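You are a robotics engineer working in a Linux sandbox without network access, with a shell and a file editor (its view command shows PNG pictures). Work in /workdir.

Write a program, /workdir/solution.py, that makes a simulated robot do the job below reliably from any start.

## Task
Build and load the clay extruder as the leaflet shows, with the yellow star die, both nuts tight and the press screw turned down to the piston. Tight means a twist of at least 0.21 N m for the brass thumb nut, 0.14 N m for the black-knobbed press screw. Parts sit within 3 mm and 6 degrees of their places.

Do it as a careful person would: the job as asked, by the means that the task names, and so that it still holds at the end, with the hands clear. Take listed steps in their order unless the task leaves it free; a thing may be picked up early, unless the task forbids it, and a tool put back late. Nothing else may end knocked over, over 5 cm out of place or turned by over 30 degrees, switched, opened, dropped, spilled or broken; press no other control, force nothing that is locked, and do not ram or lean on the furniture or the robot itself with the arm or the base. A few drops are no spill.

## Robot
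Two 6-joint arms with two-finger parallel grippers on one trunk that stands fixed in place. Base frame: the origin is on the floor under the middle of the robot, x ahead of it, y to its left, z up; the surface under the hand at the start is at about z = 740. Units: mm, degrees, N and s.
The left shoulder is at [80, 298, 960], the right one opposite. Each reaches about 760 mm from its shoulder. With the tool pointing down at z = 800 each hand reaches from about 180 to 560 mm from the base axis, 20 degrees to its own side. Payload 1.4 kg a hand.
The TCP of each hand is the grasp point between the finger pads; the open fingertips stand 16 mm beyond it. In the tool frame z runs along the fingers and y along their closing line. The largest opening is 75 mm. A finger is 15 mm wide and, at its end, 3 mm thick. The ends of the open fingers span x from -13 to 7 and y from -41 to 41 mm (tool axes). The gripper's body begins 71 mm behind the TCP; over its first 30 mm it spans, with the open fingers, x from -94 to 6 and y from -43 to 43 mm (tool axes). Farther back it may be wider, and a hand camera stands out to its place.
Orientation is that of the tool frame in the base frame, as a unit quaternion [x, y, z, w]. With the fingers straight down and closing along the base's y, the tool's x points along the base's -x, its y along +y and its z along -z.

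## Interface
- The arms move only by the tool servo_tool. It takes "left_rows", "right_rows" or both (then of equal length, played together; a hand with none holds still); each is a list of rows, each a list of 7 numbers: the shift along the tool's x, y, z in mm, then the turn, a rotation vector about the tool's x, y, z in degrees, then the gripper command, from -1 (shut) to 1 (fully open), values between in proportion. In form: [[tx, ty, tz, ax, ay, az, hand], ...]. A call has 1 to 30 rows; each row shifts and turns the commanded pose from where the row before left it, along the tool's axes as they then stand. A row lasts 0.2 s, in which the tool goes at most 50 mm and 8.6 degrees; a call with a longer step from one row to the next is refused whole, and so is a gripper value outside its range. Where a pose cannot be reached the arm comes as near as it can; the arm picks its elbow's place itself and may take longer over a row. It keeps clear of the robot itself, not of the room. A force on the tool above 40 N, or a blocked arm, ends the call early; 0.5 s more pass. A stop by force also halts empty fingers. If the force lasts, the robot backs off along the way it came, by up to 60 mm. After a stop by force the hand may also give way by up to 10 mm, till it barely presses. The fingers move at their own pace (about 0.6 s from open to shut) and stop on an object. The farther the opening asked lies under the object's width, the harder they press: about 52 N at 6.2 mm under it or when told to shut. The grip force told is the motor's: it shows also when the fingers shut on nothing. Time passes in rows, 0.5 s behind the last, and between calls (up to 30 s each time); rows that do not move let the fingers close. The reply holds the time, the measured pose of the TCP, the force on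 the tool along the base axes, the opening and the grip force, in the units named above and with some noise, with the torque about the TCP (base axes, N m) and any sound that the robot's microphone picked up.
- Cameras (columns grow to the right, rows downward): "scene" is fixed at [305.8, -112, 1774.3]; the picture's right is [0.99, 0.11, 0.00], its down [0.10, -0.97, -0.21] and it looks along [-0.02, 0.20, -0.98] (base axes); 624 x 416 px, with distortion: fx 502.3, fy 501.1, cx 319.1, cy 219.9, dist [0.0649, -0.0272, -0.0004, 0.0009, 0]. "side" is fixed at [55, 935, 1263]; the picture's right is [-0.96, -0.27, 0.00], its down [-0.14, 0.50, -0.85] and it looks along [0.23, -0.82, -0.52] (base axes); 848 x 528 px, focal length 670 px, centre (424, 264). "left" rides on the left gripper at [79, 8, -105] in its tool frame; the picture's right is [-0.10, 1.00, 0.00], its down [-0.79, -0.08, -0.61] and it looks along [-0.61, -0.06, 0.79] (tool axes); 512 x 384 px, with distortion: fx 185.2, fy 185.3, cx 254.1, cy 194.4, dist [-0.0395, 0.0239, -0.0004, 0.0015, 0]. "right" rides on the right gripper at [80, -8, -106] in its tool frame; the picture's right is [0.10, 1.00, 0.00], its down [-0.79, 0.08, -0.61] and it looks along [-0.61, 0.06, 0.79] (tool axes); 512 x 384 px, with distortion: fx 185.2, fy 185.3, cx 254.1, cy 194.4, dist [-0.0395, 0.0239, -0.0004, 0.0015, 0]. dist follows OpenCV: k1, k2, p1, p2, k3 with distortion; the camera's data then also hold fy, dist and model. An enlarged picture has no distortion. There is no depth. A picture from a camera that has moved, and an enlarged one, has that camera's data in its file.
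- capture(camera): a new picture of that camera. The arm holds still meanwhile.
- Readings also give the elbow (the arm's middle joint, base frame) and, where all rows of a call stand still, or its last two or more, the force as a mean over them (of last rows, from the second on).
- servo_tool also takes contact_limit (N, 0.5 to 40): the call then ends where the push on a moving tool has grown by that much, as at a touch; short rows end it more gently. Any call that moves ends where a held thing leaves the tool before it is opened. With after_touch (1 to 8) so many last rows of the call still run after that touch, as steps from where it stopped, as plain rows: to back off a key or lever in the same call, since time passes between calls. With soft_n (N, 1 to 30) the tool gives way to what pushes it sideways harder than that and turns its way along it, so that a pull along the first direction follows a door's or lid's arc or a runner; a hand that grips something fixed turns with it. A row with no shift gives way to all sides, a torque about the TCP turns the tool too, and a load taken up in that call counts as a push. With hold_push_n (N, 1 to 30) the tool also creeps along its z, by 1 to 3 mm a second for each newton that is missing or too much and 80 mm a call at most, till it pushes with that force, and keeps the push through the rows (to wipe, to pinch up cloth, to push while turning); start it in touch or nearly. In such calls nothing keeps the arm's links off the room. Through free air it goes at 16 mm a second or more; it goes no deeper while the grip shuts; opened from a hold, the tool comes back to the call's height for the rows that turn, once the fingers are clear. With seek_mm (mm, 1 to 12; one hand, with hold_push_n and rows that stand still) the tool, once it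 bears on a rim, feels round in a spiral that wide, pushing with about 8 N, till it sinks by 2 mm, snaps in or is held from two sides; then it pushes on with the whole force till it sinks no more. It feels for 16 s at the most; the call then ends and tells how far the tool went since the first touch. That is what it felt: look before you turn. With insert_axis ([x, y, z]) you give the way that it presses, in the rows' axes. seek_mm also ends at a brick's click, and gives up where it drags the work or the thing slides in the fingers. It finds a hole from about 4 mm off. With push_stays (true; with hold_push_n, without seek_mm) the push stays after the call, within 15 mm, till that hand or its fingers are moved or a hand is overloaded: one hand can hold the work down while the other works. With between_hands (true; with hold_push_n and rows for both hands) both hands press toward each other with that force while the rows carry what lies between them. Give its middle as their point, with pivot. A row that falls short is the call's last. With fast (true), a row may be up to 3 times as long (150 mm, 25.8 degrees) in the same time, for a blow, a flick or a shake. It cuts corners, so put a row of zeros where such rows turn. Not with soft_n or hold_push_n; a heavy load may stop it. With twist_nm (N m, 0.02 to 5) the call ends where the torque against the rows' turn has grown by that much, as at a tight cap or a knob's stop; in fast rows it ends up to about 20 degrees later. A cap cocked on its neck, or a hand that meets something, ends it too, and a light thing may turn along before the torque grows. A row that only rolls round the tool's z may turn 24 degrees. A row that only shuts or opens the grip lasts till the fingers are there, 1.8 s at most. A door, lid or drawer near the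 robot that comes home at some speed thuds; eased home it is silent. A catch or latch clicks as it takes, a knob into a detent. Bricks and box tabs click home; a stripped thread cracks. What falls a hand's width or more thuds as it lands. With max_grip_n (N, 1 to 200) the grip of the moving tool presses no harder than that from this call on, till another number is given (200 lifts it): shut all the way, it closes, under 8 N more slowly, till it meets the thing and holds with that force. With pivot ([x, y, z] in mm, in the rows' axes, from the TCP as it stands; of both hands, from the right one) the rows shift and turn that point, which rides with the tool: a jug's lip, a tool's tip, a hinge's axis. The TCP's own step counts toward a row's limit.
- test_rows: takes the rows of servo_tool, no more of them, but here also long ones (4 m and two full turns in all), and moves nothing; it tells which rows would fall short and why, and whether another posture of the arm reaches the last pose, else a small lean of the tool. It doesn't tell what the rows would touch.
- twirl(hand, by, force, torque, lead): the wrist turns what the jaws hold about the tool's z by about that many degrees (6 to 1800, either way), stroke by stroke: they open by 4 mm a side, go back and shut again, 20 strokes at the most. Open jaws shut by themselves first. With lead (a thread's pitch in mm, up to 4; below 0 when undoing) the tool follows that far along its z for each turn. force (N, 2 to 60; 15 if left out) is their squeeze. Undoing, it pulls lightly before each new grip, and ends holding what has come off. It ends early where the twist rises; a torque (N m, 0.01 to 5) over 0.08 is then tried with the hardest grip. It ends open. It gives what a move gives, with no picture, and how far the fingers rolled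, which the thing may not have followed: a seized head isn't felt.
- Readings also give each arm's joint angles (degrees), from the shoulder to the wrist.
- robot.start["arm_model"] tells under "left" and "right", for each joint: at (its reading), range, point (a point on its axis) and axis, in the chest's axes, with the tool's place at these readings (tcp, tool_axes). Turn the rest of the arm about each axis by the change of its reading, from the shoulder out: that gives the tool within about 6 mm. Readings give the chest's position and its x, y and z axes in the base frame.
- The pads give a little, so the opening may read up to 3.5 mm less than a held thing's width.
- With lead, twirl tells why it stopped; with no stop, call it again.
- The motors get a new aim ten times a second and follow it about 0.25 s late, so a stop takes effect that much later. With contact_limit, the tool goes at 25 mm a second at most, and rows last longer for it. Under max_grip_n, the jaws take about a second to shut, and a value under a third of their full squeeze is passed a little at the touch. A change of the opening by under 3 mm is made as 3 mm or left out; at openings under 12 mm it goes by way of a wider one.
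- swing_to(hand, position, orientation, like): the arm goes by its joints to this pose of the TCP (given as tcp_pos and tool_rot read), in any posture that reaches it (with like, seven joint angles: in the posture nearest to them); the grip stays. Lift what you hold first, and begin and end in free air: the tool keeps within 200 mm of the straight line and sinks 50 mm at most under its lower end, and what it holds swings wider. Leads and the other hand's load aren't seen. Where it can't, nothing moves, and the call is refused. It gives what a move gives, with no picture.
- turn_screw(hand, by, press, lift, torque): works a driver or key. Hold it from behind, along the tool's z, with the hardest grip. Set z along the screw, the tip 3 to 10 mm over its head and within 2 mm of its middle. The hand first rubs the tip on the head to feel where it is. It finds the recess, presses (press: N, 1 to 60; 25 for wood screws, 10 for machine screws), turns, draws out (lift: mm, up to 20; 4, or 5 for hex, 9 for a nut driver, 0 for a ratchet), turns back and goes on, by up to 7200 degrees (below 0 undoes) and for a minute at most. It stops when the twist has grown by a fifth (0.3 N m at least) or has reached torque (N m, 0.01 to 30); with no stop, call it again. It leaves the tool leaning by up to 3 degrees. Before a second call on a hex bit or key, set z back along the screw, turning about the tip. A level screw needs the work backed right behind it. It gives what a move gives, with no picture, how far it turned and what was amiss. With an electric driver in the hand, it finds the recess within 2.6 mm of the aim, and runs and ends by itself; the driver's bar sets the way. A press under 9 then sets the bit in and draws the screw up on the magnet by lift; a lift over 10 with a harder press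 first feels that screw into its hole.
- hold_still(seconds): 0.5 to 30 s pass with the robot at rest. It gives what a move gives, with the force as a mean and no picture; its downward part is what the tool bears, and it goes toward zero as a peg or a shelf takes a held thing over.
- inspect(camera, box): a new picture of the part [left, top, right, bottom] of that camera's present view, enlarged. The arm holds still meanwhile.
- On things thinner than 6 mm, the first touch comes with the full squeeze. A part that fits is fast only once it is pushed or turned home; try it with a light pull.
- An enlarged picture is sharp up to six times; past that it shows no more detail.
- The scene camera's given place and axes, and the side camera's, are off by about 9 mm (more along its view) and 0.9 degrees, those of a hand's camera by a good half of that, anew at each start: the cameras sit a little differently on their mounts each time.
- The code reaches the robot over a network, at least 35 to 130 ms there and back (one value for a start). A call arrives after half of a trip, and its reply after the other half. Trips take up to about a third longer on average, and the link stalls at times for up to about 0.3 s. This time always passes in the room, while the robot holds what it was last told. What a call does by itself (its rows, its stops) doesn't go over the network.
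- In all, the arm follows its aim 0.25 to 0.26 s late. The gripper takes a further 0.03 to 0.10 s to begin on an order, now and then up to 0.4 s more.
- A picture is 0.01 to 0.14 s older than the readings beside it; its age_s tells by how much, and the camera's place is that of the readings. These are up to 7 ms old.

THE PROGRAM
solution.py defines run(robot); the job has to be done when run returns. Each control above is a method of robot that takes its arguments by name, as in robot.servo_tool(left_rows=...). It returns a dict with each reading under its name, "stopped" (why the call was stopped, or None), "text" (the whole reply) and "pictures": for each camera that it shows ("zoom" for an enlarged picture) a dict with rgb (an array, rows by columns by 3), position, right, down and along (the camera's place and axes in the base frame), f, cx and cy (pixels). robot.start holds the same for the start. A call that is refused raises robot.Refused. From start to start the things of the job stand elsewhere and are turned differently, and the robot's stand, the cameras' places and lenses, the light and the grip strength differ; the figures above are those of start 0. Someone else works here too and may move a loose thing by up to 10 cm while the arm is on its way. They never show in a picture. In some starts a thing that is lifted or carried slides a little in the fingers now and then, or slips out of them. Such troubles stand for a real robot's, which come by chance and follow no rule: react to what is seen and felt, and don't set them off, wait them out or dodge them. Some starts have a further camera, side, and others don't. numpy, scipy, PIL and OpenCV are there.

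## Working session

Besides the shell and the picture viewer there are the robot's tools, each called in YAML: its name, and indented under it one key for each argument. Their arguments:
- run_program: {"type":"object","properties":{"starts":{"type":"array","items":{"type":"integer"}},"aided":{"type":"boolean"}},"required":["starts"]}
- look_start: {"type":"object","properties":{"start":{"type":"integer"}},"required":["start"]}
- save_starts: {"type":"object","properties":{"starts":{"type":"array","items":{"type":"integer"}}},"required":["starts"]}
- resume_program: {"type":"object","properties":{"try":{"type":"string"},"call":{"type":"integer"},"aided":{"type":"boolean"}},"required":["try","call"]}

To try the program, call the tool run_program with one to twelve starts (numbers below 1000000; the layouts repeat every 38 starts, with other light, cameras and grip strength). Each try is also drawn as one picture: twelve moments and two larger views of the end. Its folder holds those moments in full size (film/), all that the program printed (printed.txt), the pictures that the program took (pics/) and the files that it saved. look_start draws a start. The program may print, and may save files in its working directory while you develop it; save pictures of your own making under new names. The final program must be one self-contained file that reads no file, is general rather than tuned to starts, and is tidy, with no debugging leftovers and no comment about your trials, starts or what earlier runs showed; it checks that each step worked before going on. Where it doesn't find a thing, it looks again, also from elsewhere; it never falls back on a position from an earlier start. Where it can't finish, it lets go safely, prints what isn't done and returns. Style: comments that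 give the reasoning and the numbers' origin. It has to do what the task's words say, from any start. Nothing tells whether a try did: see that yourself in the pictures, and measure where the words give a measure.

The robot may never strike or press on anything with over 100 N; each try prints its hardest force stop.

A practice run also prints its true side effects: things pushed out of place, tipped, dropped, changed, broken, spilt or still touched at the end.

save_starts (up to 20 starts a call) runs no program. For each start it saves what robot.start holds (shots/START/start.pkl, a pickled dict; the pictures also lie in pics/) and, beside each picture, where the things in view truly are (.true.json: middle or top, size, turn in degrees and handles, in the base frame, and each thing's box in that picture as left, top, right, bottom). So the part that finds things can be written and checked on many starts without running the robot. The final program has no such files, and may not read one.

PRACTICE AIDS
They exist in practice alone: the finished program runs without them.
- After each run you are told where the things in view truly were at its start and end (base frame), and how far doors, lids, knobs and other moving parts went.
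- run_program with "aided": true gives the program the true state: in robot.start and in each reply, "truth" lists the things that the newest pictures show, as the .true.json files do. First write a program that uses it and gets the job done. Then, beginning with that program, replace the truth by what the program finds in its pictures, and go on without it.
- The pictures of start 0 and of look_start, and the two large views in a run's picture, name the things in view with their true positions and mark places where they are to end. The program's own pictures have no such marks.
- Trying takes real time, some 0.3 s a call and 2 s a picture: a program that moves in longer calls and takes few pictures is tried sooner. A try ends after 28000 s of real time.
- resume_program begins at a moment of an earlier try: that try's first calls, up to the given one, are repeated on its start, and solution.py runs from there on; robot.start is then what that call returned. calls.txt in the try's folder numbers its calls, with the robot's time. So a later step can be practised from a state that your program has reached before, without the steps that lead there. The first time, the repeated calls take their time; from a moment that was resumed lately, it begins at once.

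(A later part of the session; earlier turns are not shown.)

```bash
cd /workdir; sed -n 1,480p src/80_job.py
```

```text
# -------------------------------------------------------------------- the job

class Job:
    """What is known of the bench, and the steps that build the extruder on it."""

    def __init__(self, robot):
        self.robot = robot
        self.arms = [Arm(robot, name) for name in SHOULDERS]
        # Until the bench is found, all that is lower than the rods' tips counts as solid.
        self.fixtures = [Thing(PLATFORM), Thing(Shape(Box(400, 900, 700, 905, x=600)))]
        self.loose, self.built, self.clutter = [], [], []
        self.stand = self.scene_camera = None
        self.surveyed = None    # the scene camera's picture at the last survey
        self.doubted = []       # where a close look or a grip has missed a part
        self.cleared = []       # the kinds that have been moved aside, once for each time
        self.leg = None         # the present or last carry of a part
        self.gripped = None     # where the held part last sat for certain, in the tool's frame
        self.aimed_at = None    # the arm and the tool pose to blame for a setback
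        self.inserting = False  # whether the held part is in a grip that serves at its seat

    def things(self, but=None):
        return [t for t in (*self.fixtures, *self.clutter, *self.loose, *self.built) if t is not but]

    def travel(self, arm, goal, margin=20):
        path = free_path(arm, goal, [GROUND, *self.things()], arm.held, margin)
        if len(path) == 1:
            arm.go(goal, pace=28 if arm.held else 42)
        else:
            arm.follow(path, pace=28 if arm.held else 42)

    def park(self, arm):
        """Swings the arm out to its side, clear of the other arm and of the scene camera's view."""
        goal = np.array([85 if arm.name == "left" else -85, -5, 12, -14, 0, 0])
        if abs(goal - arm.q).max() > 5:
            self.travel(arm, goal)

    def only(self, arm):
        for other in self.arms:
            if other is not arm:
                self.park(other)

    def find_bench(self):
        for arm in sorted(self.arms, key=lambda arm: -abs(arm.tool[1, 3])):
            self.park(arm)
        self.scene_camera, base = find_bench(self.robot)
        self.fixtures = [Thing(Shape(BLOCK)), Thing(PLATFORM, base)]
        self.stand = Thing(STAND)
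        self.built = [self.stand]
        for arm in self.arms:
            arm.model.given_shoulder = base @ SHOULDERS[arm.name]
            arm.model.update()

    def lookouts(self, arm, points):
        """Random postures from which the hand's camera sees all the points, each with the room round it."""
        toward = apply(inv(arm.model.shoulder), points.mean(0))
        middle = np.array([np.degrees(np.arctan2(toward[1], toward[0])), 30, 10, -17, 0, 0])
        for q in middle + np.random.default_rng(1).uniform(-1, 1, (2500, 6)) * (35, 40, 45, 33, 30, 80):
            q[3] -= q[1] + q[2]     # drawn as the hand's pitch
            seen = apply(inv(arm.model.frames(q, 0)[6] @ arm.model.mount), points)
            # The hand camera sees 54 degrees to the sides and 46 up; the fingers fill its lower part.
            if (room(q) > 10 and (abs(seen[:, 0]) < seen[:, 2]).all() and norm(seen.mean(0)) < 520
                    and (abs(seen[:, 1] + .25 * seen[:, 2]) < .6 * seen[:, 2]).all()):
                yield q, gap(arm, q, [GROUND, *self.things()], enough=80)

    def calibrate(self, arm):
        """Looks at the stand from postures that tell most about the arm's errors."""
        self.only(arm)
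        postures = [(q, room_left, arm.model.camera(q, 0)[1]) for q, room_left in self.lookouts(arm, STAND.corners)]
        for _ in range(min(14, len(postures))):
            known = len(arm.model.records)
            if known >= 8:
                return
            margin = 35 if known else 75    # before the first picture the hand may be 40 mm off

            def worth(posture):
                q, room_left, slopes = posture
                gain = np.linalg.slogdet(arm.model.REST + slopes @ arm.model.cov @ slopes.T)[1]
                return gain - abs(q - arm.q).max() / 50 - 100 * (room_left < margin)

            q = postures.pop(int(np.argmax([worth(p) for p in postures])))[0]
            self.travel(arm, q, margin=30 if known else 60)
            sight = arm.look(self.loose, None, Shape(Box(75, 110, 0, ROD_TOP + 20)).corners)
            found = sight.find_camera(wide=known < 4)
            if found.score > .4 and found.count > 30:
                gained = np.linalg.inv(found.cov) - np.linalg.inv(sight.doubt)
                arm.model.learn(arm.q, arm.trail, found.pose, gained)
        raise Setback(f"the {arm.name} camera does not find the stand")

    def missing(self):
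        """The kinds of the parts that are neither built in nor known to lie about."""
        kinds = [step.kind for step in STEPS]
        for part in (*self.built[1:], *self.loose):
            kinds.remove(part.kind)
        return kinds

    def doubts(self, spot):
        """How often a part has been missed at that spot."""
        return sum(norm((spot - other)[:2]) < 12 for other in self.doubted)

    def overview(self):
        for arm in self.arms:
            self.park(arm)
        return zoom(self.robot, "scene")

    def unmoved(self, things, view):
        """Those things that look the same in the scene camera's view as at the last survey, or are hidden."""
        kept = []
        for thing in things:
            before, points = self.surveyed.tone, apply(thing.place, thing.shape.skin)
            change = norm(view.tone * np.median(before / view.tone, (0, 1)) - before)[..., None]
            pixels = view.project(apply(inv(self.scene_camera), points))
            shown = view.shows(pixels)
            for built in self.built:
                local = inv(built.place)
                shown &= ~built.shape.hides(apply(local, points), (local @ self.scene_camera)[:3, 3])
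            # Grain changes the tone by less than 1; a thing that has moved changes it along most of its edges.
            say('   change', getattr(getattr(thing, 'kind', 0), 'name', 'clutter'), (view.sample(change, pixels)[shown] > 1.5).sum() / max(shown.sum(), 1), np.percentile(view.sample(change, pixels), 70))
            if (view.sample(change, pixels)[shown] > 1.5).sum() <= .3 * shown.sum():
                kept.append(thing)
        return kept

    def anything_moved(self):
        things = self.loose + self.clutter
        return self.unmoved(things, self.overview()) != things

    def survey(self, wanted=None):
        """Finds the loose things anew. For a wanted part that the scene camera misses, the hands look round."""
        whole = self.overview()
        tiles = [Shape(Box(120, 110, TABLE, 40, x, y)).corners for y in range(-400, 401, 200) for x in (-120, 100)]
        survey = Survey([whole, *map(self.scene_view, tiles)], self.scene_camera, self.stand)
        found = self.fit_stand(Sight(survey.views, self.scene_camera, spread(.1, .02), self.things()))
        say('  scene stand', found.score, found.count, untwist(found.pose))
        moved = norm(apply(found.pose, STAND.corners) - apply(self.stand.place, STAND.corners)).max()
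        if found.score > .45 and moved > 3:     # a smaller shift is left to the hands' cameras
            self.move_stand(found.pose)
        self.loose = [part for part in self.loose if part.perched or self.unmoved([part], whole)]
        self.clutter, self.surveyed = survey.find_clutter(), whole
        self.add_parts(survey)
        self.clutter += survey.find_pale_dies([self.fixtures[0], *self.built, *self.loose])
        for base in (self.stand, self.fixtures[0]):
            if wanted in self.missing():
                self.seek_on(base, wanted, survey)
        for x, y in product((-90, 130), (0, 200, -200, 400, -400)):
            if wanted not in self.missing() or any(part.kind is wanted for part in self.loose):
                return
            self.look_round(self.arms[y < 0], x, y)
        self.add_parts(survey, wary=False)

    def scene_view(self, points):
        return zoom(self.robot, "scene", apply(inv(self.scene_camera), points), 1)

    def view_from(self, arm, eye, region):
        """Brings the hand's camera as near to the eye point as it gets with the region in view, if at all."""
        postures = [q for q, room_left in self.lookouts(arm, region) if room_left > 40]
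        if postures:
            self.only(arm)
            self.travel(arm, min(postures, key=lambda q: norm(arm.model.camera(q, 0)[0][:3, 3] - eye)))
        return bool(postures)

    def look_round(self, arm, x, y):
        """Seeks the missing parts about a spot, with a hand's camera from straight above."""
        region = Shape(Box(100, 100, TABLE, 0, x, y)).corners
        if self.view_from(arm, (x, y, 300), region):
            quarters = [(region + corner * (1, 1, 0) + (0, 0, 20)) / 2 for corner in region[region[:, 2] == 0]]
            sight = arm.look([], None, *quarters)
            self.add_parts(Survey(sight.views, sight.camera, self.stand))

    def seek_on(self, base, kind, survey):
        """Seeks a part that may have landed on the base or against it, from above and from both sides."""
        things, region, relief = self.things(), base.surround(25), Relief(self.things())
        spots = grid(region.min(0), region.max(0), 4.5)
        spots[:, 2] = relief.under(spots) + 10
        spots = spots[[survey.share(kind.colour, spot + kind.disc) > .3 for spot in spots]]
        if len(spots) == 0:
            return
        region = Shape(Box(*np.ptp(spots, axis=0)[:2] / 2 + 30, 0, spots[:, 2].max() + 30,
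                           *(spots.min(0) + spots.max(0))[:2] / 2)).corners
        sights = [Sight([self.scene_view(region)], self.scene_camera, spread(.7, .02), things)]
        for arm, side in zip(self.arms, (1, -1)):
            if self.view_from(arm, base.middle * (1, 1, 0) + (-140, 150 * side, 340), region):
                sights.append(arm.look([GROUND, *things], region))
        fits = rummage(sights, kind, spots, relief)
        say('SEEK', kind.name, len(spots), len(sights), [(round(float(f.score), 2), round(f.count), apply(f.pose, kind.head).round(), round(lean(f.pose))) for f in fits[:4]], dump(locals()))
        for found in fits:
            part = Part(kind, found.pose, perched=True)
            if (found.score > .33 and self.doubts(part.middle) < 2
                    and survey.share(kind.colour, apply(part.place, kind.inside)) > .4):
                # A slug that has fallen into the barrel is where it belongs, and can't be taken out.
                home = kind is SLUG and self.built[-1].distance(part.middle[None]) < -5
                (self.built if home else self.loose).append(part)
                return

    def add_parts(self, survey, wary=True):
        for thing in self.things():
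            survey.claim(thing, 20 if thing is self.stand else TABLE)
        self.loose += survey.find_parts(self.missing(), [self.fixtures[0], *self.built, *self.loose],
                                        lambda spot: wary * self.doubts(spot))
        say('SURVEY', [(p.kind.name, p.place[:3, 3].round(), round(lean(p.place))) for p in self.loose], len(self.clutter))

    def stack_before(self, step):
        """The parts of all earlier steps, at their seats."""
        number = next(n for n, other in enumerate(STEPS) if other is step)
        return [Thing(s.kind.shape, self.stand.place @ s.spot @ shift(z=s.seat)) for s in STEPS[:number]]

    def resting_sites(self, kind, place, things):
        """For each arm, the ways to take a part from a place or lay it there."""
        return [Site(arm, kind, place, self.lift_for(kind, place), things, self.play(place),
                     steepest=100 if self.over_stand(place) else 61) for arm in self.arms]

    def seat_sites(self, step, things):
        """The ways to hold a part at its seat. At the end of the arms' reach no grip
        clears the rods all the way down, and the holder must slide the rest by itself."""
        for arm, early in product(self.arms, (0, 14, 28) if step.kind is HOLDER else (0,)):
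            height = step.release + early
            site = Site(arm, step.kind, self.stand.place @ step.spot @ shift(z=height), max(ROD_TOP + 12 - height, 25),
                        things, play=3, slant=30, steepest=100, turns=2 * bool(step.kind.pitch))
            blind = (site.tools @ arm.model.mount)[..., 2, 2] > .2      # the camera looks up, away from the stand
            site.costs += early / 2 + 10 * blind
            if step.kind is SCREW:      # held by the knob's faces it swings too easily to be set on its thread
                site.costs[SCREW.widths == KNOB_THICK] = np.inf
            yield site

    def route(self, part, step, things, aside=False, clear_of=()):
        """The first leg of the cheapest way to the seat and whether it is the only one, or None.

        A part that is only moved aside for now must stay within reach when its step comes.
        A leg costs about 5; laying the part down on the way is counted as 8 more.
        """
        starts = self.resting_sites(part.kind, part.place, things)
        things = things + (self.stack_before(step) if aside else [])
        ends = list(self.seat_sites(step, things))
        way, least = None, 60
        for start, end in () if aside else product(starts, ends):
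            if leg := best_leg(start, end, least):
                way, least = (leg, True), leg.cost
        detours = []
        spots = self.free_spots(part.kind, part.kind.rests(lean(part.place)), [*things, *clear_of])
        for place in (T for T in spots if norm((T - part.place)[:3, 3]) > 60) if least > 14 else ():
            stops = self.resting_sites(part.kind, place, things)
            for start, stop in zip(starts, stops):
                if first := best_leg(start, stop, least - 9):
                    for again, end in product(stops, ends):
                        if second := best_leg(again, end, least - 8 - first.cost):
                            way, least = (first, False), first.cost + second.cost + 8
                    detours.append((-first.cost - lean(place) / 10, (first, False)))
        if not way and detours and lean(part.place) > 45:       # a tipped part may need more legs
            return best(detours, 1)[0]
        return way

    def over_stand(self, place):
        return (abs(apply(inv(self.stand.place), place[:3, 3])[:2]) < STAND.high[:2] + 5).all()

    def play(self, place):
        """By how much the fingers must open beyond a part's width; the rods leave them little room."""
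        return 4 if self.over_stand(place) else 7

    def lift_for(self, kind, place):
        """How far a part must be lifted before it may be carried off, or the hand to be clear of it."""
        heights = apply(place, kind.shape.corners)[:, 2]
        return max(HOVER, np.ptp(heights) - 60, (ROD_TOP + 10 - heights.min()) * self.over_stand(place))

    def free_spots(self, kind, rests, things):
        """Places on the board, well clear of all else, where a part could lie in one of these ways."""
        for rest in rests:
            rest = settled(kind, shift(-120) @ rest, self.stand)
            for x, y in product((-160, -125, -90, -50, -10, 60), range(-275, 276, 50)):
                place = shift(*(x, y) - apply(rest, kind.head)[:2]) @ rest
                skin = apply(place, kind.shape.skin[::3])
                on_board = BOARD.distance(skin * (1, 1, 0) - (0, 0, 6)).max() < -5
                if on_board and clearance(np.c_[skin, 0 * skin[:, 0]], things) > 15:
                    yield place

    def slide(self, arm, T, stride=25):
        """Takes the tool straight up or down to T, in strides that each correct the one before.
        A way up ends with the arm's reach. Returns by how much the tool stays below its goal."""
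        start = arm.tool
        while T[2, 3] > start[2, 3] and room(arm.rough_joints(T)) < 3:
            T = shift(z=-3) @ T
        n = int(np.ceil(norm((T - start)[:3, 3]) / stride))
        for k in range(1, n + 1):
            arm.go(arm.joints(shift(z=(start[2, 3] - T[2, 3]) * (1 - k / n)) @ T), pace=12)
        return T[2, 3] - arm.tool[2, 3]

    def lift(self, arm, rise):
        """Takes the hand straight up. A short first stride tells if it is caught, before it drags anything."""
        start = arm.tool
        for height in (12, rise) if rise > 14 else (12,):
            if all(self.slide(arm, shift(z=height) @ start) > 8 for _ in range(2)):
                arm.relax()
                raise Stuck(f"the {arm.name} hand is caught")

    def look_at(self, arm, thing, margin=12):
        return arm.look([GROUND, *self.things()], thing.surround(margin))

    def measure(self, arm, part):
        """Measures a loose part with the hand's camera."""
        kind, sight, head = part.kind, self.look_at(arm, part, 22), apply(part.place, part.kind.head)
        sight.hiders.remove(part)
        if part.perched:
            found = sight.find(kind.shape, part.place, spread(3, 3, 1.5, 3, 3, 3), wide=True)
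        else:
            found = locate(sight, kind, head, kind.lies_like(part.place), self.stand, on_top=False, tries=600)
        say('  measure', kind.name, found.score, found.count, apply(found.pose, kind.head) - head, lean(found.pose))
        # A poor fit may only be due to the light, if the part has been found there again.
        enough = (.25 if kind.round else .45) * (.6 if self.doubts(part.middle) else 1)
        if found.score < enough + .25:
            askew = rummage([sight], kind, grid(head - 18, head + 19, 3), Relief(self.things(part)))[0]
            say('  askew', askew.score, askew.count, apply(askew.pose, kind.head) - head, lean(askew.pose))
            if askew.score > max(found.score, enough) + .15 and askew.count > .6 * found.count:
                found = askew
        if found.score < enough:
            self.doubted.append(part.middle)
            self.loose.remove(part)
            raise Setback(f"the {kind.name} is not where it was")
        part.place = found.pose
        # The other dies, one green and one blue, have the same outline, and glare may bleach them from afar.
        if kind is DIE and sight.greenish(apply(part.place, kind.inside)):
            self.loose.remove(part)
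            self.fixtures.append(part)
            raise Setback("this die is not the yellow one")

    def pick(self, part, leg):
        """Takes the part and lifts it, unless a close look shows that the grip must be planned anew."""
        arm, kind, grip = leg.arm, part.kind, part.kind.grips[leg.grip]
        width, lift, play = kind.widths[leg.grip], self.lift_for(kind, part.place), self.play(part.place)
        self.only(arm)
        arm.opening = min(75, width + (play if self.over_stand(part.place) else 24))
        self.travel(arm, arm.joints(shift(z=lift) @ leg.start))
        if self.over_stand(part.place):
            self.slide(arm, shift(z=HOVER) @ leg.start)
        self.measure(arm, part)
        tools = kind.alike(part.place) @ grip
        tool = tools[norm((tools - leg.start)[:, :3, :3].reshape(-1, 9)).argmin()]
        change, q, things = untwist(inv(leg.start) @ tool), arm.rough_joints(tool), self.things(part)
        above = shift(z=HOVER - 15) @ tool
        if (norm(change[:3]) > 15 or norm(change[3:]) > 12 or min(room(q), room(arm.rough_joints(above))) < 1
                or gap(arm, q, things, width + play) < 0):
            self.back_off(arm)
            return False
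        opening = arm.opening = max((min(75, width + extra) for extra in (18, 14, 10, 7, play)),
                                    key=lambda w: min(gap(arm, q, things, w), (w - width) / 2))
        self.slide(arm, above)
        arm.settle(above, (2.5, min(2, (opening - width) / 4), 5))
        self.slide(arm, shift(z=1) @ tool, 15)
        arm.settle(tool, (2.5, 2, 1.3))
        off = untwist(inv(arm.tool) @ tool)
        if norm(off[:3]) > 7:
            raise Setback(f"the hand does not get to the {kind.name}")
        arm.grip(0, max_grip_n=kind.squeeze)
        say('  gripped', width, arm.width, off)
        if not arm.grips(width):
            arm.grip(opening)
            self.doubted.append(part.middle)
            raise Setback(f"the fingers missed the {kind.name}")
        self.loose.remove(part)
        # The flat pads have centred the part between them and turned it square.
        arm.held, part.place = part, twist(off * (1, 0, 1, 0, 1, 0)) @ inv(grip)
        self.leg, self.gripped = leg._replace(start=tool), part.place
        self.lift(arm, lift)
        return True

    def check_hand(self, arm, suspected=None):
        """Measures how the part sits in the fingers, since it may have slid or dropped.

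        Edges behind the part can feign a slide. They look different from higher up,
        so a suspected slide is believed only if a picture from there shows it, too.
        """
        part = arm.held
        if not arm.grips(part.kind.widths[self.leg.grip]):
            raise Setback(f"the {part.kind.name} slipped out of the fingers")
        sight = arm.look(self.things(), Thing(part.shape, arm.tool @ part.place).surround(10))
        sight.doubt, tool, kind, before = spread(.1, .03), arm.tool, part.kind, self.gripped

        def fit(place, slide, swing):
            return sight.find(part.shape, tool @ place, held_doubt(kind, place, slide, swing), wide=True)

        # Each fit comes with the lead in score that it needs over the plain one.
        fits = [(fit(before, 0, 0), 0), (fit(before, 4, 8), .04 if suspected is None else .15)]
        if suspected is not None:
            fits.append((fit(suspected, .8, 1.5), .04))
        elif max(found.score for found, _ in fits) < .45:
            fits.append((fit(find_swung(sight, kind, tool, before), 2, 4), .2))
        choice = np.argmax([found.score - lead for found, lead in fits])
        place = inv(tool) @ fits[choice][0].pose
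        say('  hand', arm.width, fits[0][0].score, max(f.score for f, _ in fits[1:]), untwist(place @ inv(before)), 'choice', choice, [round(float(f.score), 2) for f, _ in fits], 'foot', (place - part.place)[:3, 3])
        if choice and suspected is None:
            self.slide(arm, shift(z=15) @ tool)
            return self.check_hand(arm, place)
        part.place = place
        if choice:
            self.gripped = place
            if abs(untwist(place @ inv(before))[4]) > 20:   # the hand would no longer fit where it was to go
                self.inserting = False
                raise Setback(f"the {kind.name} has swung in the fingers")

    def let_go(self, arm):
        """Opens only as far as there is room: between the rods, fingers would wedge and lift the stand."""
        arm.relax()
        widths = [min(75, arm.width + 1.5 + extra) for extra in (12, 9, 6, 4.5, 3)]
        arm.grip(next((w for w in widths if gap(arm, arm.q, self.things(), w) > 2), widths[-1]))
        arm.held = None

    def leave(self, arm):
        """Lets the held part go where it is, on the stand."""
        part, place = arm.held, arm.tool @ arm.held.place
        self.let_go(arm)
        part.place, part.perched, part.rejected = place, True, False
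        self.loose.append(part)

    def set_down(self, arm, tool, place):
        """Lays the held part down at the place, with the tool near the given pose."""
        part, self.aimed_at = arm.held, (arm, tool)
        lift = self.lift_for(part.kind, place)
        self.travel(arm, arm.joints(shift(z=lift) @ tool))
        self.check_hand(arm)
        tool = self.aim(arm, tool, place)
        self.slide(arm, shift(z=4) @ tool)
        arm.bear(tool, (0, 0, -1), part.middle, 4)
        self.let_go(arm)
        part.place, part.perched = place, part.perched and self.over_stand(place)
        self.loose.append(part)
        self.slide(arm, shift(z=lift) @ tool)

    def put_away(self, arm):
        """Lays the held part down where that is easiest as it sits in the fingers, or else where it was taken."""
        part, things = arm.held, self.things()
        skin = apply(self.leg.start @ part.place, part.shape.skin)
        back = shift(z=max((floor_under(skin, self.stand) - skin[:, 2]).max(), 0)) @ self.leg.start
        plans = [(-np.inf, (back, back @ part.place))]
        for place in self.free_spots(part.kind, part.kind.rests(180), things):
            site = Site(arm, Held(part, arm.width), place, self.lift_for(part.kind, place), things)
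            if found := best_attitude([site]):
                cost, (tool,) = found
                plans.append((-cost - lean(place) / 20, (tool, place)))
        say('PUT AWAY', part.kind.name, max(p[0] for p in plans), untwist(best(plans, 1)[0][1]))
        self.set_down(arm, *best(plans, 1)[0])

    def next_leg(self, part, step, aside=False):
        """The part to move next, its leg, and whether that ends at the seat; or None.
        If loose parts bar every way, the nearest of those is moved aside first."""
        if way := self.route(part, step, self.things(part), aside):
            return part, *way
        if self.route(part, step, [thing for thing in self.things() if thing not in self.loose], aside):
            around = Thing(Shape(Cylinder(130, 0, 80)), shift(*part.middle[:2]))
            for other in sorted(self.loose, key=lambda other: norm(other.middle - part.middle))[1:4]:
                if way := self.route(other, LAST_STEP[other.kind], self.things(other), True, [around]):
                    return other, *way

    def take(self, part, leg, direct):
        """Makes one leg with the part. Tells whether it is now held in a grip that serves at its seat."""
        say('ROUTE', part.kind.name, leg.arm.name, leg.cost, part.kind.widths[leg.grip], untwist(part.kind.grips[leg.grip] @ DOWN), leg.end[:3, 3], direct)
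        self.leg, self.aimed_at = leg, (leg.arm, leg.start)
        if not self.pick(part, leg):
            return False
        self.aimed_at = leg.arm, leg.end
        if not direct:
            self.set_down(leg.arm, leg.end, leg.end @ inv(part.kind.grips[leg.grip]))
        return direct

    def grip_cost(self, kind, place, things, limit):
        """The cost of the easiest grip on a part at that place, or the limit."""
        legs = [best_leg(site, site, limit) for site in self.resting_sites(kind, place, things)]
        return min([leg.cost for leg in legs if leg], default=limit)

    def shoves(self, part):
        """The fingertips' tracks for the free pushes on a part, best first: those
        to where a grip is easy, or else toward open space."""
        kind, things, skin = part.kind, self.things(part), apply(part.place, part.shape.skin)
        centre, head = apply(part.place, np.array([kind.centre, kind.head]))
        low, yaws, ways, rated = skin[:, 2].min(), range(0, 360, 30), [], []
        if kind is SCREW and 45 < lean(part.place) < 135:
            # It slides only along its axis. Pushed on its knob, it rolls like a cone whose apex lies beyond its tip.
            apex = shift(*apply(part.place, (0, 0, -23)))
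            ways = [(apex @ Rz(turn) @ inv(apex), head, (head[2], head[2] + 12)) for turn in (9, -9)]
            yaws = np.degrees(np.arctan2(part.place[1, 2], part.place[0, 2])) + np.array([0, 180])
        ways += [(shift(*10 * Rz(yaw)[:3, 0]), centre, (low + 7, min(centre[2] + 3, low + 18))) for yaw in yaws]
        for stride, point, heights in ways:
            way = (apply(stride, point) - point) / norm(apply(stride, point) - point)
            rear = point + way * (((skin - point) @ way).min() - 5)
```

```bash
cd /workdir; sed -n 481,945p src/80_job.py
```

```text
            place, track = part.place, [rear - 9 * way]
            for n in range(1, 10):
                place, rear = stride @ place, apply(stride, rear)
                track.append(rear)
                if clearance(np.c_[apply(shift(z=3) @ place, part.shape.skin), np.zeros(len(skin))], things) < 0:
                    break
                if n % 3 == 0:
                    end = settled(kind, place, self.stand)
                    x, y, _ = apply(end, kind.centre)
                    worth = min(np.hypot(x, y), 180) / 10 - abs(x + 100) / 20 - self.grip_cost(kind, end, things, 40)
                    rated.append((worth, [[(x, y, z) for x, y, _ in track] for z in heights]))
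        return best(rated, 20)

    def plan_push(self, part):
        """The arm and the poses of the shut fingers for the best push that it can make, or None."""
        lift = self.lift_for(part.kind, part.place)
        for tracks in self.shoves(part):
            plans = []
            for arm, track in product(self.arms, tracks):
                sites = [Site(arm, Poke, shift(*spot), lift * (n in (0, len(track) - 1)),
                              self.things(part if n else None), play=0) for n, spot in enumerate(track)]
                if push := best_attitude(sites):
                    plans.append((-push[0], (arm, push[1])))
            if plans:
                say('PUSH', part.kind.name, part.middle, np.array(track)[[0, -1], :2].ravel(), best(plans, 1)[0][1][0][2, 3], max(p[0] for p in plans))
                return best(plans, 1)[0]

    def push(self, part, arm, tools):
        """Pushes a part that no grip reaches a little way off, and finds it again."""
        lift = self.lift_for(part.kind, part.place)
        self.only(arm)
        arm.grip(0, max_grip_n=15)
        self.travel(arm, arm.joints(shift(z=lift) @ tools[0]))
        self.loose.remove(part)
        arm.failures.append(tools[0])
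        self.slide(arm, shift(z=20) @ tools[0])
        arm.settle(shift(z=20) @ tools[0], (2, 2, 3))
        self.slide(arm, tools[0], 10)
        for tool in (*tools[1:], tools[-2]):
            arm.go(arm.joints(tool), pace=5)
        self.lift(arm, lift)
        self.survey(part.kind)

    def at_risk(self, part):
        """Whether the part may be out of reach when it is due: because it may roll off
        over the board's far edge, or because the stack will bar every easy grip."""
        if 45 < lean(part.place) < 135 and apply(part.place, part.kind.head)[0] > BOARD.high[0] - 20:
            return True
        things = [*self.fixtures, *self.clutter, self.stand, *self.stack_before(LAST_STEP[part.kind])]
        near = norm((part.middle - self.stand.middle)[:2]) < 220
        return near and self.grip_cost(part.kind, part.place, things, 14) == 14

    def clear_ahead(self, step):
        """Moves the parts of later steps to safer places while they can still be reached."""
        for kind in LAST_STEP:
            while kind is not step.kind and self.cleared.count(kind) < 5:
                part = next((part for part in self.loose if part.kind is kind and self.at_risk(part)), None)
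                way = part and self.next_leg(part, LAST_STEP[kind], aside=True)
                if not (way or part and (plan := self.plan_push(part))):
                    break
                self.cleared.append(kind)
                if way:
                    self.take(*way)
                else:
                    self.push(part, *plan)

    def fetch(self, step):
        """Gets a part into a grip that serves at its seat, laying it down on the way if need be."""
        self.clear_ahead(step)
        for _ in range(7):
            parts = [part for part in self.loose if part.kind is step.kind]
            if not parts:
                raise Setback(f"the {step.kind.name} is not to be seen")
            part = min(parts, key=lambda part: norm(part.place[:3, 3] - step.spot[:3, 3]))
            if way := self.next_leg(part, step):
                if self.take(*way):
                    return
            elif plan := self.plan_push(part):
                self.push(part, *plan)
            else:
                self.loose.remove(part)     # perhaps it was seen wrongly
                raise Setback(f"no hand gets at the {part.kind.name}")
        raise Setback(f"the {step.kind.name} does not come into a good grip")

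    def move_stand(self, place):
        for part in self.built[1:]:
            part.place = place @ inv(self.stand.place) @ part.place
        self.stand.place = place

    def fit_stand(self, sight):
        """From some sides little of the stand shows, so the parts that sit closely on its rods are fitted too."""
        rigid = [self.stand, *(part for part in self.built[1:] if part.kind in (HOLDER, SPACER, YOKE))]
        sight = Sight(sight.views, sight.camera, sight.doubt, [h for h in sight.hiders if h not in rigid])
        level = shift(*self.stand.place[:2, 3]) @ Rz(heading(self.stand.place))
        found = sight.find(Group(*rigid), level, spread(1, 1, .2, .05, .05, .5))
        if found.score < .55:
            pushed = sight.find(Group(*rigid), level, spread(6, 6, .2, .05, .05, 4), wide=True)
            return pushed if pushed.score > found.score + .08 else found
        return found

    def find_stand(self, arm, region, elsewhere=True):
        """Measures the stand, if possible from where the hand is, and returns the pictures with one of the region."""
        held = [Thing(arm.held.shape, arm.tool @ arm.held.place)] if arm.held else []
        sight = arm.look([*self.things(), *held], None, region)
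        found = self.fit_stand(sight)
        say('  stand', found.score, found.count, untwist(found.pose))
        if found.score < .4 or found.count < 60:
            back = arm.q
            if not (elsewhere and self.view_from(arm, (-150, 0, 330), STAND.corners)):
                raise Setback("the stand is not where it was")
            sight = self.find_stand(arm, region, elsewhere=False)
            self.travel(arm, back)
            return sight
        sight.doubt = carried(found.cov, inv(sight.camera) @ found.pose)
        self.move_stand(found.pose)
        if len(self.built) > 2:     # the stand alone, since the parts on its rods have some play
            self.move_stand(sight.find(STAND, found.pose, spread(.5, .5, .1, .02, .02, .3), self.stand).pose)
        return sight

    def find_seat(self, arm, step):
        """Where the held part has to go."""
        near = Thing(Shape(Box(35, 75, step.entry - 20, step.entry)), self.stand.place)
        sight = self.find_stand(arm, near.surround(0))
        seat = self.stand.place @ step.spot
        for part in self.built[1:]:
            if part.kind is step.into:
                found = sight.find(part.shape, part.place, spread(.7, .7, .15, .1, .1, .4), part)
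                seat[:3, 3] += seat[:3, :2] @ (inv(seat) @ found.pose)[:2, 3]
        say('  seat', untwist(self.stand.place), 'off', (inv(self.stand.place @ step.spot) @ seat)[:2, 3])
        return seat

    def aim(self, arm, planned, place):
        """The tool pose near the planned one that brings the held part to the place."""
        part = arm.held
        would = inv(place) @ planned @ part.place
        alike = 360 / len(part.kind.turns)
        yaw = heading(would) if part.kind.round else round(heading(would) / alike) * alike
        return place @ Rz(yaw) @ inv(part.place)

    def feel_in(self, arm, mouth, depth, reach=2.5):
        """Slides the held part to and fro over the mouth, pressing lightly; tells whether it sank in.

        The sweeps run along the arm's reach, each a little further to one side. The hand's height
        is known to 2 mm only, so over a shallow seat it first touches the rim to learn it.
        """
        part, axes = arm.held, arm.axes_at(mouth)

        def foot():
            return (inv(axes) @ arm.tool @ part.place)[:3, 3]

        def press(spot, force, rows, yaw=0):
            tool = self.aim(arm, self.leg.end, pose(mouth[:3, :3], apply(axes, spot)) @ Rz(yaw))
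            arm.bear(tool, axes[:3, :3] @ force, part.place[:3, 3], rows)
            say('  press', np.array(spot), np.array(force), 'foot', foot(), 'turn', untwist(tool @ inv(arm.tool))[3:], np.array(arm.reply['ft_force']))
            if norm(foot()[:2]) > (8.5 if part.kind in (SPACER, NUT) else 13):
                raise Setback(f"the {part.kind.name} slid off its seat")
            return foot()[2]

        if depth < SHALLOW:
            sunk = max(press((-RIM, 0, -5), (0, 0, 0), 5), -1.5) - .55 * depth
        else:
            sunk = -3
            if foot()[2] < sunk or press((0, 0, -6.5), (0, 0, 0), 5) < sunk:
                return True
        drag, way = (.6, 1) if depth < SHALLOW else (.3, -np.sign(foot()[0]))
        for sweep, side in enumerate(np.array((0, 1, 1, -1, -1, 2, 2, -2, -2, 0)) * reach / 3):
            end = reach * min(1 + sweep / 4, 1.6)
            for push in range(4):
                x, y, _ = foot()
                # A bar that doesn't slide may be on one rod only; a slight turn finds the other.
                yaw = (0, 1.3, -1.3, 0)[push] * way * (part.kind in (HOLDER, YOKE) and sweep > 0)
                if press((way * end, 1.6 * side - .6 * y, -1), (way * drag, 0, -2.5), 3 if push else 5, yaw) < sunk:
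                    return True
                if way * foot()[0] > .5 * end or drag == 3:
                    break
                drag = min(drag + (.15 if way * (foot()[0] - x) > 2.5 else .5), 3)     # once sliding, it runs on
            drag, way = .65 * drag + .25, -way
        return False

    def lower(self, arm, step, goal):
        """Lets the held part down to a height over its seat, and there draws it toward the middle."""
        part, seat, pull = arm.held, self.stand.place @ step.spot, np.zeros(2)
        force = 1.5 * (goal < step.seat + 3)

        def foot():
            return (inv(seat) @ arm.tool @ part.place)[:3, 3]

        for _ in range(14):
            before = foot()[2]
            to = max(goal, before - 16)
            push = seat[:3, :3] @ (*pull, -force * (to == goal))
            arm.bear(self.aim(arm, self.leg.end, seat @ shift(z=to)), push, part.place[:3, 3],
                     int(abs(before - to) / 4) + 2)
            say('  lower', to, pull, foot(), np.array(arm.reply['ft_force']))
            if foot()[2] > to + (6 if to > goal else 2.6):
                if step.entry == ROD_TOP and foot()[2] < min(goal + 30, ROD_NECK - 20):
                    return      # well down the rods, it slides the rest more easily by itself
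                if not self.feel_in(arm, seat @ shift(z=max(foot()[2], goal + 5.6)), 6, 1.5):
                    if foot()[2] < goal + 5:    # perhaps it has only slid in the fingers; a look will tell
                        return
                    break
            elif to == goal:
                if norm(foot()[:2]) < 1 or norm(pull) > 1:
                    return
                pull -= .7 * foot()[:2] / norm(foot()[:2])
        raise Setback(f"the {part.kind.name} jams")

    def catch_thread(self, arm, seat):
        """Turns the held part a little, since it would tip off if let go before. A light pull tests it."""
        part = arm.held
        axis = seat @ shift(z=(inv(seat) @ arm.tool @ part.place)[2, 3])
        tools = [axis @ Rz(-yaw) @ inv(axis) @ self.aim(arm, self.leg.end, axis) for yaw in range(0, 26, 5)]
        arm.bear(tools[0], (0, 0, -2.5), part.place[:3, 3], 4)
        say('  centred', (inv(seat) @ arm.tool @ part.place)[:3, 3])
        arm.follow([arm.joints(tool) for tool in tools[1:]], pace=10, push=2)
        low = arm.tool[2, 3]
        arm.bear(shift(z=8.5) @ tools[-1], (0, 0, 0), PADS, 4)
        say('  pull', (inv(seat) @ axis)[:3, 3], (inv(seat) @ arm.tool @ part.place)[:3, 3], arm.tool[2, 3] - low)
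        if arm.tool[2, 3] > low + 3:
            raise Setback(f"the {part.kind.name} does not catch its thread")
        arm.bear(tools[-1], (0, 0, 0), PADS, 3)

    def insert(self, step):
        arm = self.leg.arm
        part, top = arm.held, max(ROD_TOP + 12, step.release + 25)
        seat, depth = self.stand.place @ step.spot, step.entry - step.release
        release = (inv(seat) @ self.leg.end @ inv(part.kind.grips[self.leg.grip]))[2, 3]

        def at(z):
            return self.aim(arm, self.leg.end, seat @ shift(z=z))

        extra = min((14, 7, 0), key=lambda dz: arm.strain(arm.rough_joints(at(top + dz))) - dz / 10)
        self.travel(arm, arm.joints(at(top + extra)))
        self.check_hand(arm)
        seat = self.find_seat(arm, step)
        if top > step.entry + 20:
            arm.settle(at(top), (2.5, 1.5, 5), part.place)
            self.slide(arm, at(step.entry + 12))
            self.check_hand(arm)
            seat = self.find_seat(arm, step)
        aside = arm.axes_at(seat)[:3, 0] * -RIM * (depth < SHALLOW)
        arm.settle(shift(*aside) @ at(step.entry + 6), (2.5, .7, 4), part.place)
        entered = self.feel_in(arm, seat @ shift(z=step.entry), depth)
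        if entered and step.entry > ROD_NECK > step.release:
            entered = self.feel_in(arm, seat @ shift(z=ROD_NECK), 6, 1.5)
        if part.kind.pitch:
            self.catch_thread(arm, seat)
        elif entered or depth < SHALLOW:    # in a shallow seat it can't fall, and a look will tell
            self.lower(arm, step, release)
        else:
            raise Setback(f"the {part.kind.name} does not go in")
        tool = arm.tool
        self.leave(arm)
        self.slide(arm, shift(z=25) @ tool)
        self.confirm(arm, part, step)
        self.slide(arm, shift(z=max(25, top - release - 10)) @ tool, 35)

    def confirm(self, arm, part, step):
        """Counts the part as built in, if a picture shows it at its seat."""
        seat = step.spot @ shift(z=step.release if part.kind.pitch else step.seat)
        left = inv(self.stand.place @ seat) @ part.place
        part.place = self.stand.place @ seat @ shift(*left[:2, 3]) @ Rz(heading(left))
        sight = self.find_stand(arm, part.surround(12))
        found = sight.find(part.shape, part.place, spread(1.5, 1.5, 1.5, 2, 2, 1 + part.kind.spin), part, wide=True)
        if found.count > 20 and found.score < .4:
            askew = sight.find(part.shape, part.place, spread(4, 4, 3, 15, 15, 1 + part.kind.spin), part, wide=True)
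            found = askew if askew.score > found.score + .1 else found
        off = inv(self.stand.place @ seat) @ found.pose
        say('placed', part.kind.name, arm.width, found.score, found.count, untwist(off))
        part.place = found.pose
        if found.count > 20:        # the barrel may hide the slug
            if found.score < .25:
                self.loose.remove(part)
                raise Setback(f"the {part.kind.name} did not stay at its seat")
            # Threads and the barrel leave play; the tile's recess is only 2 deep.
            slack = {NUT: 2.5, SCREW: 2.5, SLUG: 2.5, TILE: .65}.get(part.kind, 1)
            turned = not part.kind.round and min(abs(heading(off @ T)) for T in part.kind.turns) > 4
            if turned or norm(off[:2, 3]) > 2.8 * slack or abs(off[2, 3]) > 2 * slack or lean(off) > 2.5 * slack:
                part.rejected = True
                raise Setback(f"the {part.kind.name} does not sit right")
        self.loose.remove(part)
        self.built.append(part)
        part.place = self.stand.place @ seat @ Rz(heading(off) if part.kind.round else 0)

    def landed(self, step):
        """Whether a part that left the fingers early has slid into its seat by itself."""
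        seat = Part(step.kind, self.stand.place @ step.spot @ shift(z=step.seat))
        near = [part for part in self.loose if part.kind is step.kind and not part.rejected
                and norm(part.middle - seat.middle) < 12]
        if near and not step.kind.pitch and self.view_from(self.arms[0], (-150, 0, 300), seat.surround(40)):
            with suppress(Setback):
                self.confirm(self.arms[0], near[0], step)
                return True
        return False

    def plan_strokes(self, part, step):
        """The arm and the grip that best turn the part, and the headings of one stroke."""
        kind, plans = part.kind, []
        for arm in self.arms:
            site = Site(arm, kind, shift(*part.place[:2, 3], step.seat + 1), 25, self.things(part),
                        play=12, slant=42, steepest=100)
            if stroke := best_stroke(site, np.flatnonzero(kind.widths == kind.width), STROKE // 15):
                cost, grip, first = stroke
                plans.append((-cost - 2 * (arm is not self.leg.arm), (arm, grip, first)))
        if not plans:
            raise Setback(f"no hand can turn the {kind.name}")
        arm, grip, first = best(plans, 1)[0]
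        say('STROKES', arm.name, -max(p[0] for p in plans), untwist(kind.grips[grip] @ DOWN), first)
        return arm, kind.grips[grip], np.linspace(first, first - STROKE, 17)

    def find_on_thread(self, arm, part):
        """Finds the part anew, since each stroke may push the loose stand a little.
        Its height follows from the turns more exactly than from a picture."""
        found = self.look_at(arm, part).find(part.shape, part.place, spread(1.5, 1.5, 1, .3, .3, part.kind.spin),
                                             part, wide=True)
        say('STROKE seen', found.score, untwist(inv(self.stand.place @ shift(y=round(part.place[1, 3] / 57) * 57)) @ found.pose), part.place[2, 3] - self.stand.place[2, 3])
        if found.score < .3:
            if self.doubts(part.middle):    # missed twice: it has come off
                self.built.remove(part)
            self.doubted.append(part.middle)
            raise Setback(f"the {part.kind.name} is not on its thread")
        part.place = shift(*found.pose[:2, 3], part.place[2, 3]) @ Rz(heading(found.pose))

    def take_hold(self, arm, kind, squeeze):
        """Grips a part on its thread. A hand that is a little low gets the yoke instead, which is wider."""
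        arm.grip(0, max_grip_n=squeeze)
        if not -4 < arm.width - kind.width < 2:
            raise Setback(f"the fingers missed the {kind.name}")

    def thread(self, step):
        """Turns the part down stroke by stroke till it meets its seat, and tightens it."""
        part, kind = self.built[-1], step.kind
        arm, grip, headings = self.plan_strokes(part, step)

        def tool(yaw, above=0):
            return shift(*part.place[:3, 3]) @ Rz(yaw) @ shift(z=above) @ grip

        self.only(arm)
        arm.opening, self.aimed_at = kind.width + 14, (arm, tool(headings[1]))
        self.travel(arm, arm.joints(arm.behind(tool(headings[0]), 42)))
        self.find_on_thread(arm, part)
        arm.settle(arm.behind(tool(headings[0]), 25), (3, 2, 5), tries=2)
        arm.go(arm.joints(tool(headings[0], 2)), pace=12)
        stalled = False
        for _ in range(int(2 * 360 / STROKE * (step.release - step.seat) / kind.pitch)):
            self.find_on_thread(arm, part)
            above = part.place[2, 3] - self.stand.place[2, 3] - step.seat
            if stalled and above < 1.8:
                break
            arm.settle(tool(headings[0]), (3, 3, 1.7), tries=2)
            say('    begin', (arm.tool @ inv(grip) - part.place)[:3, 3])
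            self.take_hold(arm, kind, kind.turning_grip)
            path = [arm.joints(tool(yaw)) for yaw in headings]
            try:
                arm.follow(path[1:], pace=14, push=1.5 * (above > step.release - step.seat - 3), twist_nm=.15)
                stalled = False
            except Setback:
                stalled = True
            say('    end', (arm.tool @ inv(grip) - part.place)[:3, 3], heading(arm.tool @ inv(grip)) - headings[0], arm.width, stalled, np.array(arm.reply['ft_force']), np.array(arm.reply['ft_torque']))
            done = int(np.argmin([norm(q - arm.q) for q in path]))
            part.place = shift(z=-min(above, kind.pitch * (headings[0] - headings[done]) / 360)) @ part.place
            arm.grip(kind.width + 14)
            # The way back is raised: open fingers that rub on the yoke would turn the whole stand.
            back = [tool(yaw, 4) for yaw in headings[1:done][::-1]] + [tool(headings[0])]
            arm.follow([arm.joints(T) for T in back], pace=14)
        else:
            raise Setback(f"the {kind.name} does not come down")
        checkpoint(self, 'threaded')
        self.tighten(arm, part, [tool(yaw) for yaw in np.arange(headings[2], headings[-1], -1)])
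        arm.go(arm.joints(arm.behind(arm.tool, 42)), pace=12)

    def tighten(self, arm, part, tools):
        """Turns on in small steps, with the hardest grip, until the twist is enough."""
        arm.go(arm.joints(tools[0]), pace=10)
        arm.settle(tools[0], (2.5, 2.5, 1.7), tries=3)
        self.take_hold(arm, part.kind, 200)
        torques = [0]
        for before, tool in zip(tools, tools[1:]):
            q = arm.joints(tool)
            step = 10 * (q - arm.joints(before))
            arm.send([arm.lead(q, step)])
            torques.append(arm.twist_on(apply(part.place, part.kind.head), step)[5])
            say('   tight', torques[-1], heading(arm.tool @ inv(tools[0])), arm.width, np.array(arm.reply['ft_force']), np.array(arm.reply['ft_torque']))
            if np.mean(torques[-2:]) > part.kind.tight:     # a sticking joint can feign 0.2 N m for one step
                return self.let_go(arm)
        raise Setback(f"the {part.kind.name} does not get tight")

    def back_off(self, arm):
        """Takes the hand straight up, till it and its load are above what stands near."""
        points = [apply(arm.tool, (0, 0, FINGER_Z[-1]))]
        if arm.held:
            points += list(apply(arm.tool @ arm.held.place, arm.held.shape.corners))
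        tops = [apply(t.place, t.shape.corners)[:, 2].max() for t in (*self.loose, *self.built)
                if norm(t.middle[:2] - points[0][:2]) < t.shape.reach + 50]
        rise = max(tops, default=30) + 12 - np.min(points, 0)[2]
        if rise > 3:
            self.lift(arm, rise)

    def recover(self, keep):
        """Frees both hands after a setback. A part that is still held is kept, or else put away."""
        for arm in self.arms:
            if arm.held and not arm.grips(arm.held.kind.widths[self.leg.grip]):
                arm.held = None
            if not arm.held and arm.opening == 0:
                self.let_go(arm)
            try:
                self.back_off(arm)
            except Stuck:
                if not arm.held:
                    raise
                self.leave(arm)
                self.back_off(arm)
            if arm.held and not keep:
                self.put_away(arm)

    def carry_out(self, number, step):
        """Does one of the leaflet's steps, and starts it over after each setback."""
        for attempt in range(10):
            try:
                self.aimed_at = None
                if attempt:
                    self.recover(keep=attempt % 2 and self.inserting)
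                due, holding = len(self.built) <= number, any(arm.held for arm in self.arms)
                if not holding and (attempt or self.anything_moved()):
                    self.survey(step.kind if due else None)
                if due and not self.landed(step):
                    if not holding:
                        self.inserting = False
                        self.fetch(step)
                    self.inserting = True
                    self.insert(step)
                    self.aimed_at = None
                if step.kind.pitch:
                    self.thread(step)
                return True
            except Setback as trouble:
                print(f"Setback with the {step.kind.name}: {trouble}.")
                say('SETBACK', trouble)
                if self.aimed_at:
                    arm, tool = self.aimed_at
                    arm.failures.append(tool)
        return False

    def prepare(self):
        self.find_bench()
        self.survey()
        for arm in self.arms[::-1]:
            self.calibrate(arm)
        self.fixtures[1].place = arm.model.shoulder @ inv(SHOULDERS[arm.name])
        checkpoint(self, 'prepared')

    def finish(self):
        """Puts down what is still held and takes both hands clear."""
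        for _ in range(3):
            try:
                self.recover(keep=False)
                for arm in self.arms:
                    self.park(arm)
                return
            except Setback as trouble:
                print(f"Setback while clearing the hands: {trouble}.")
```

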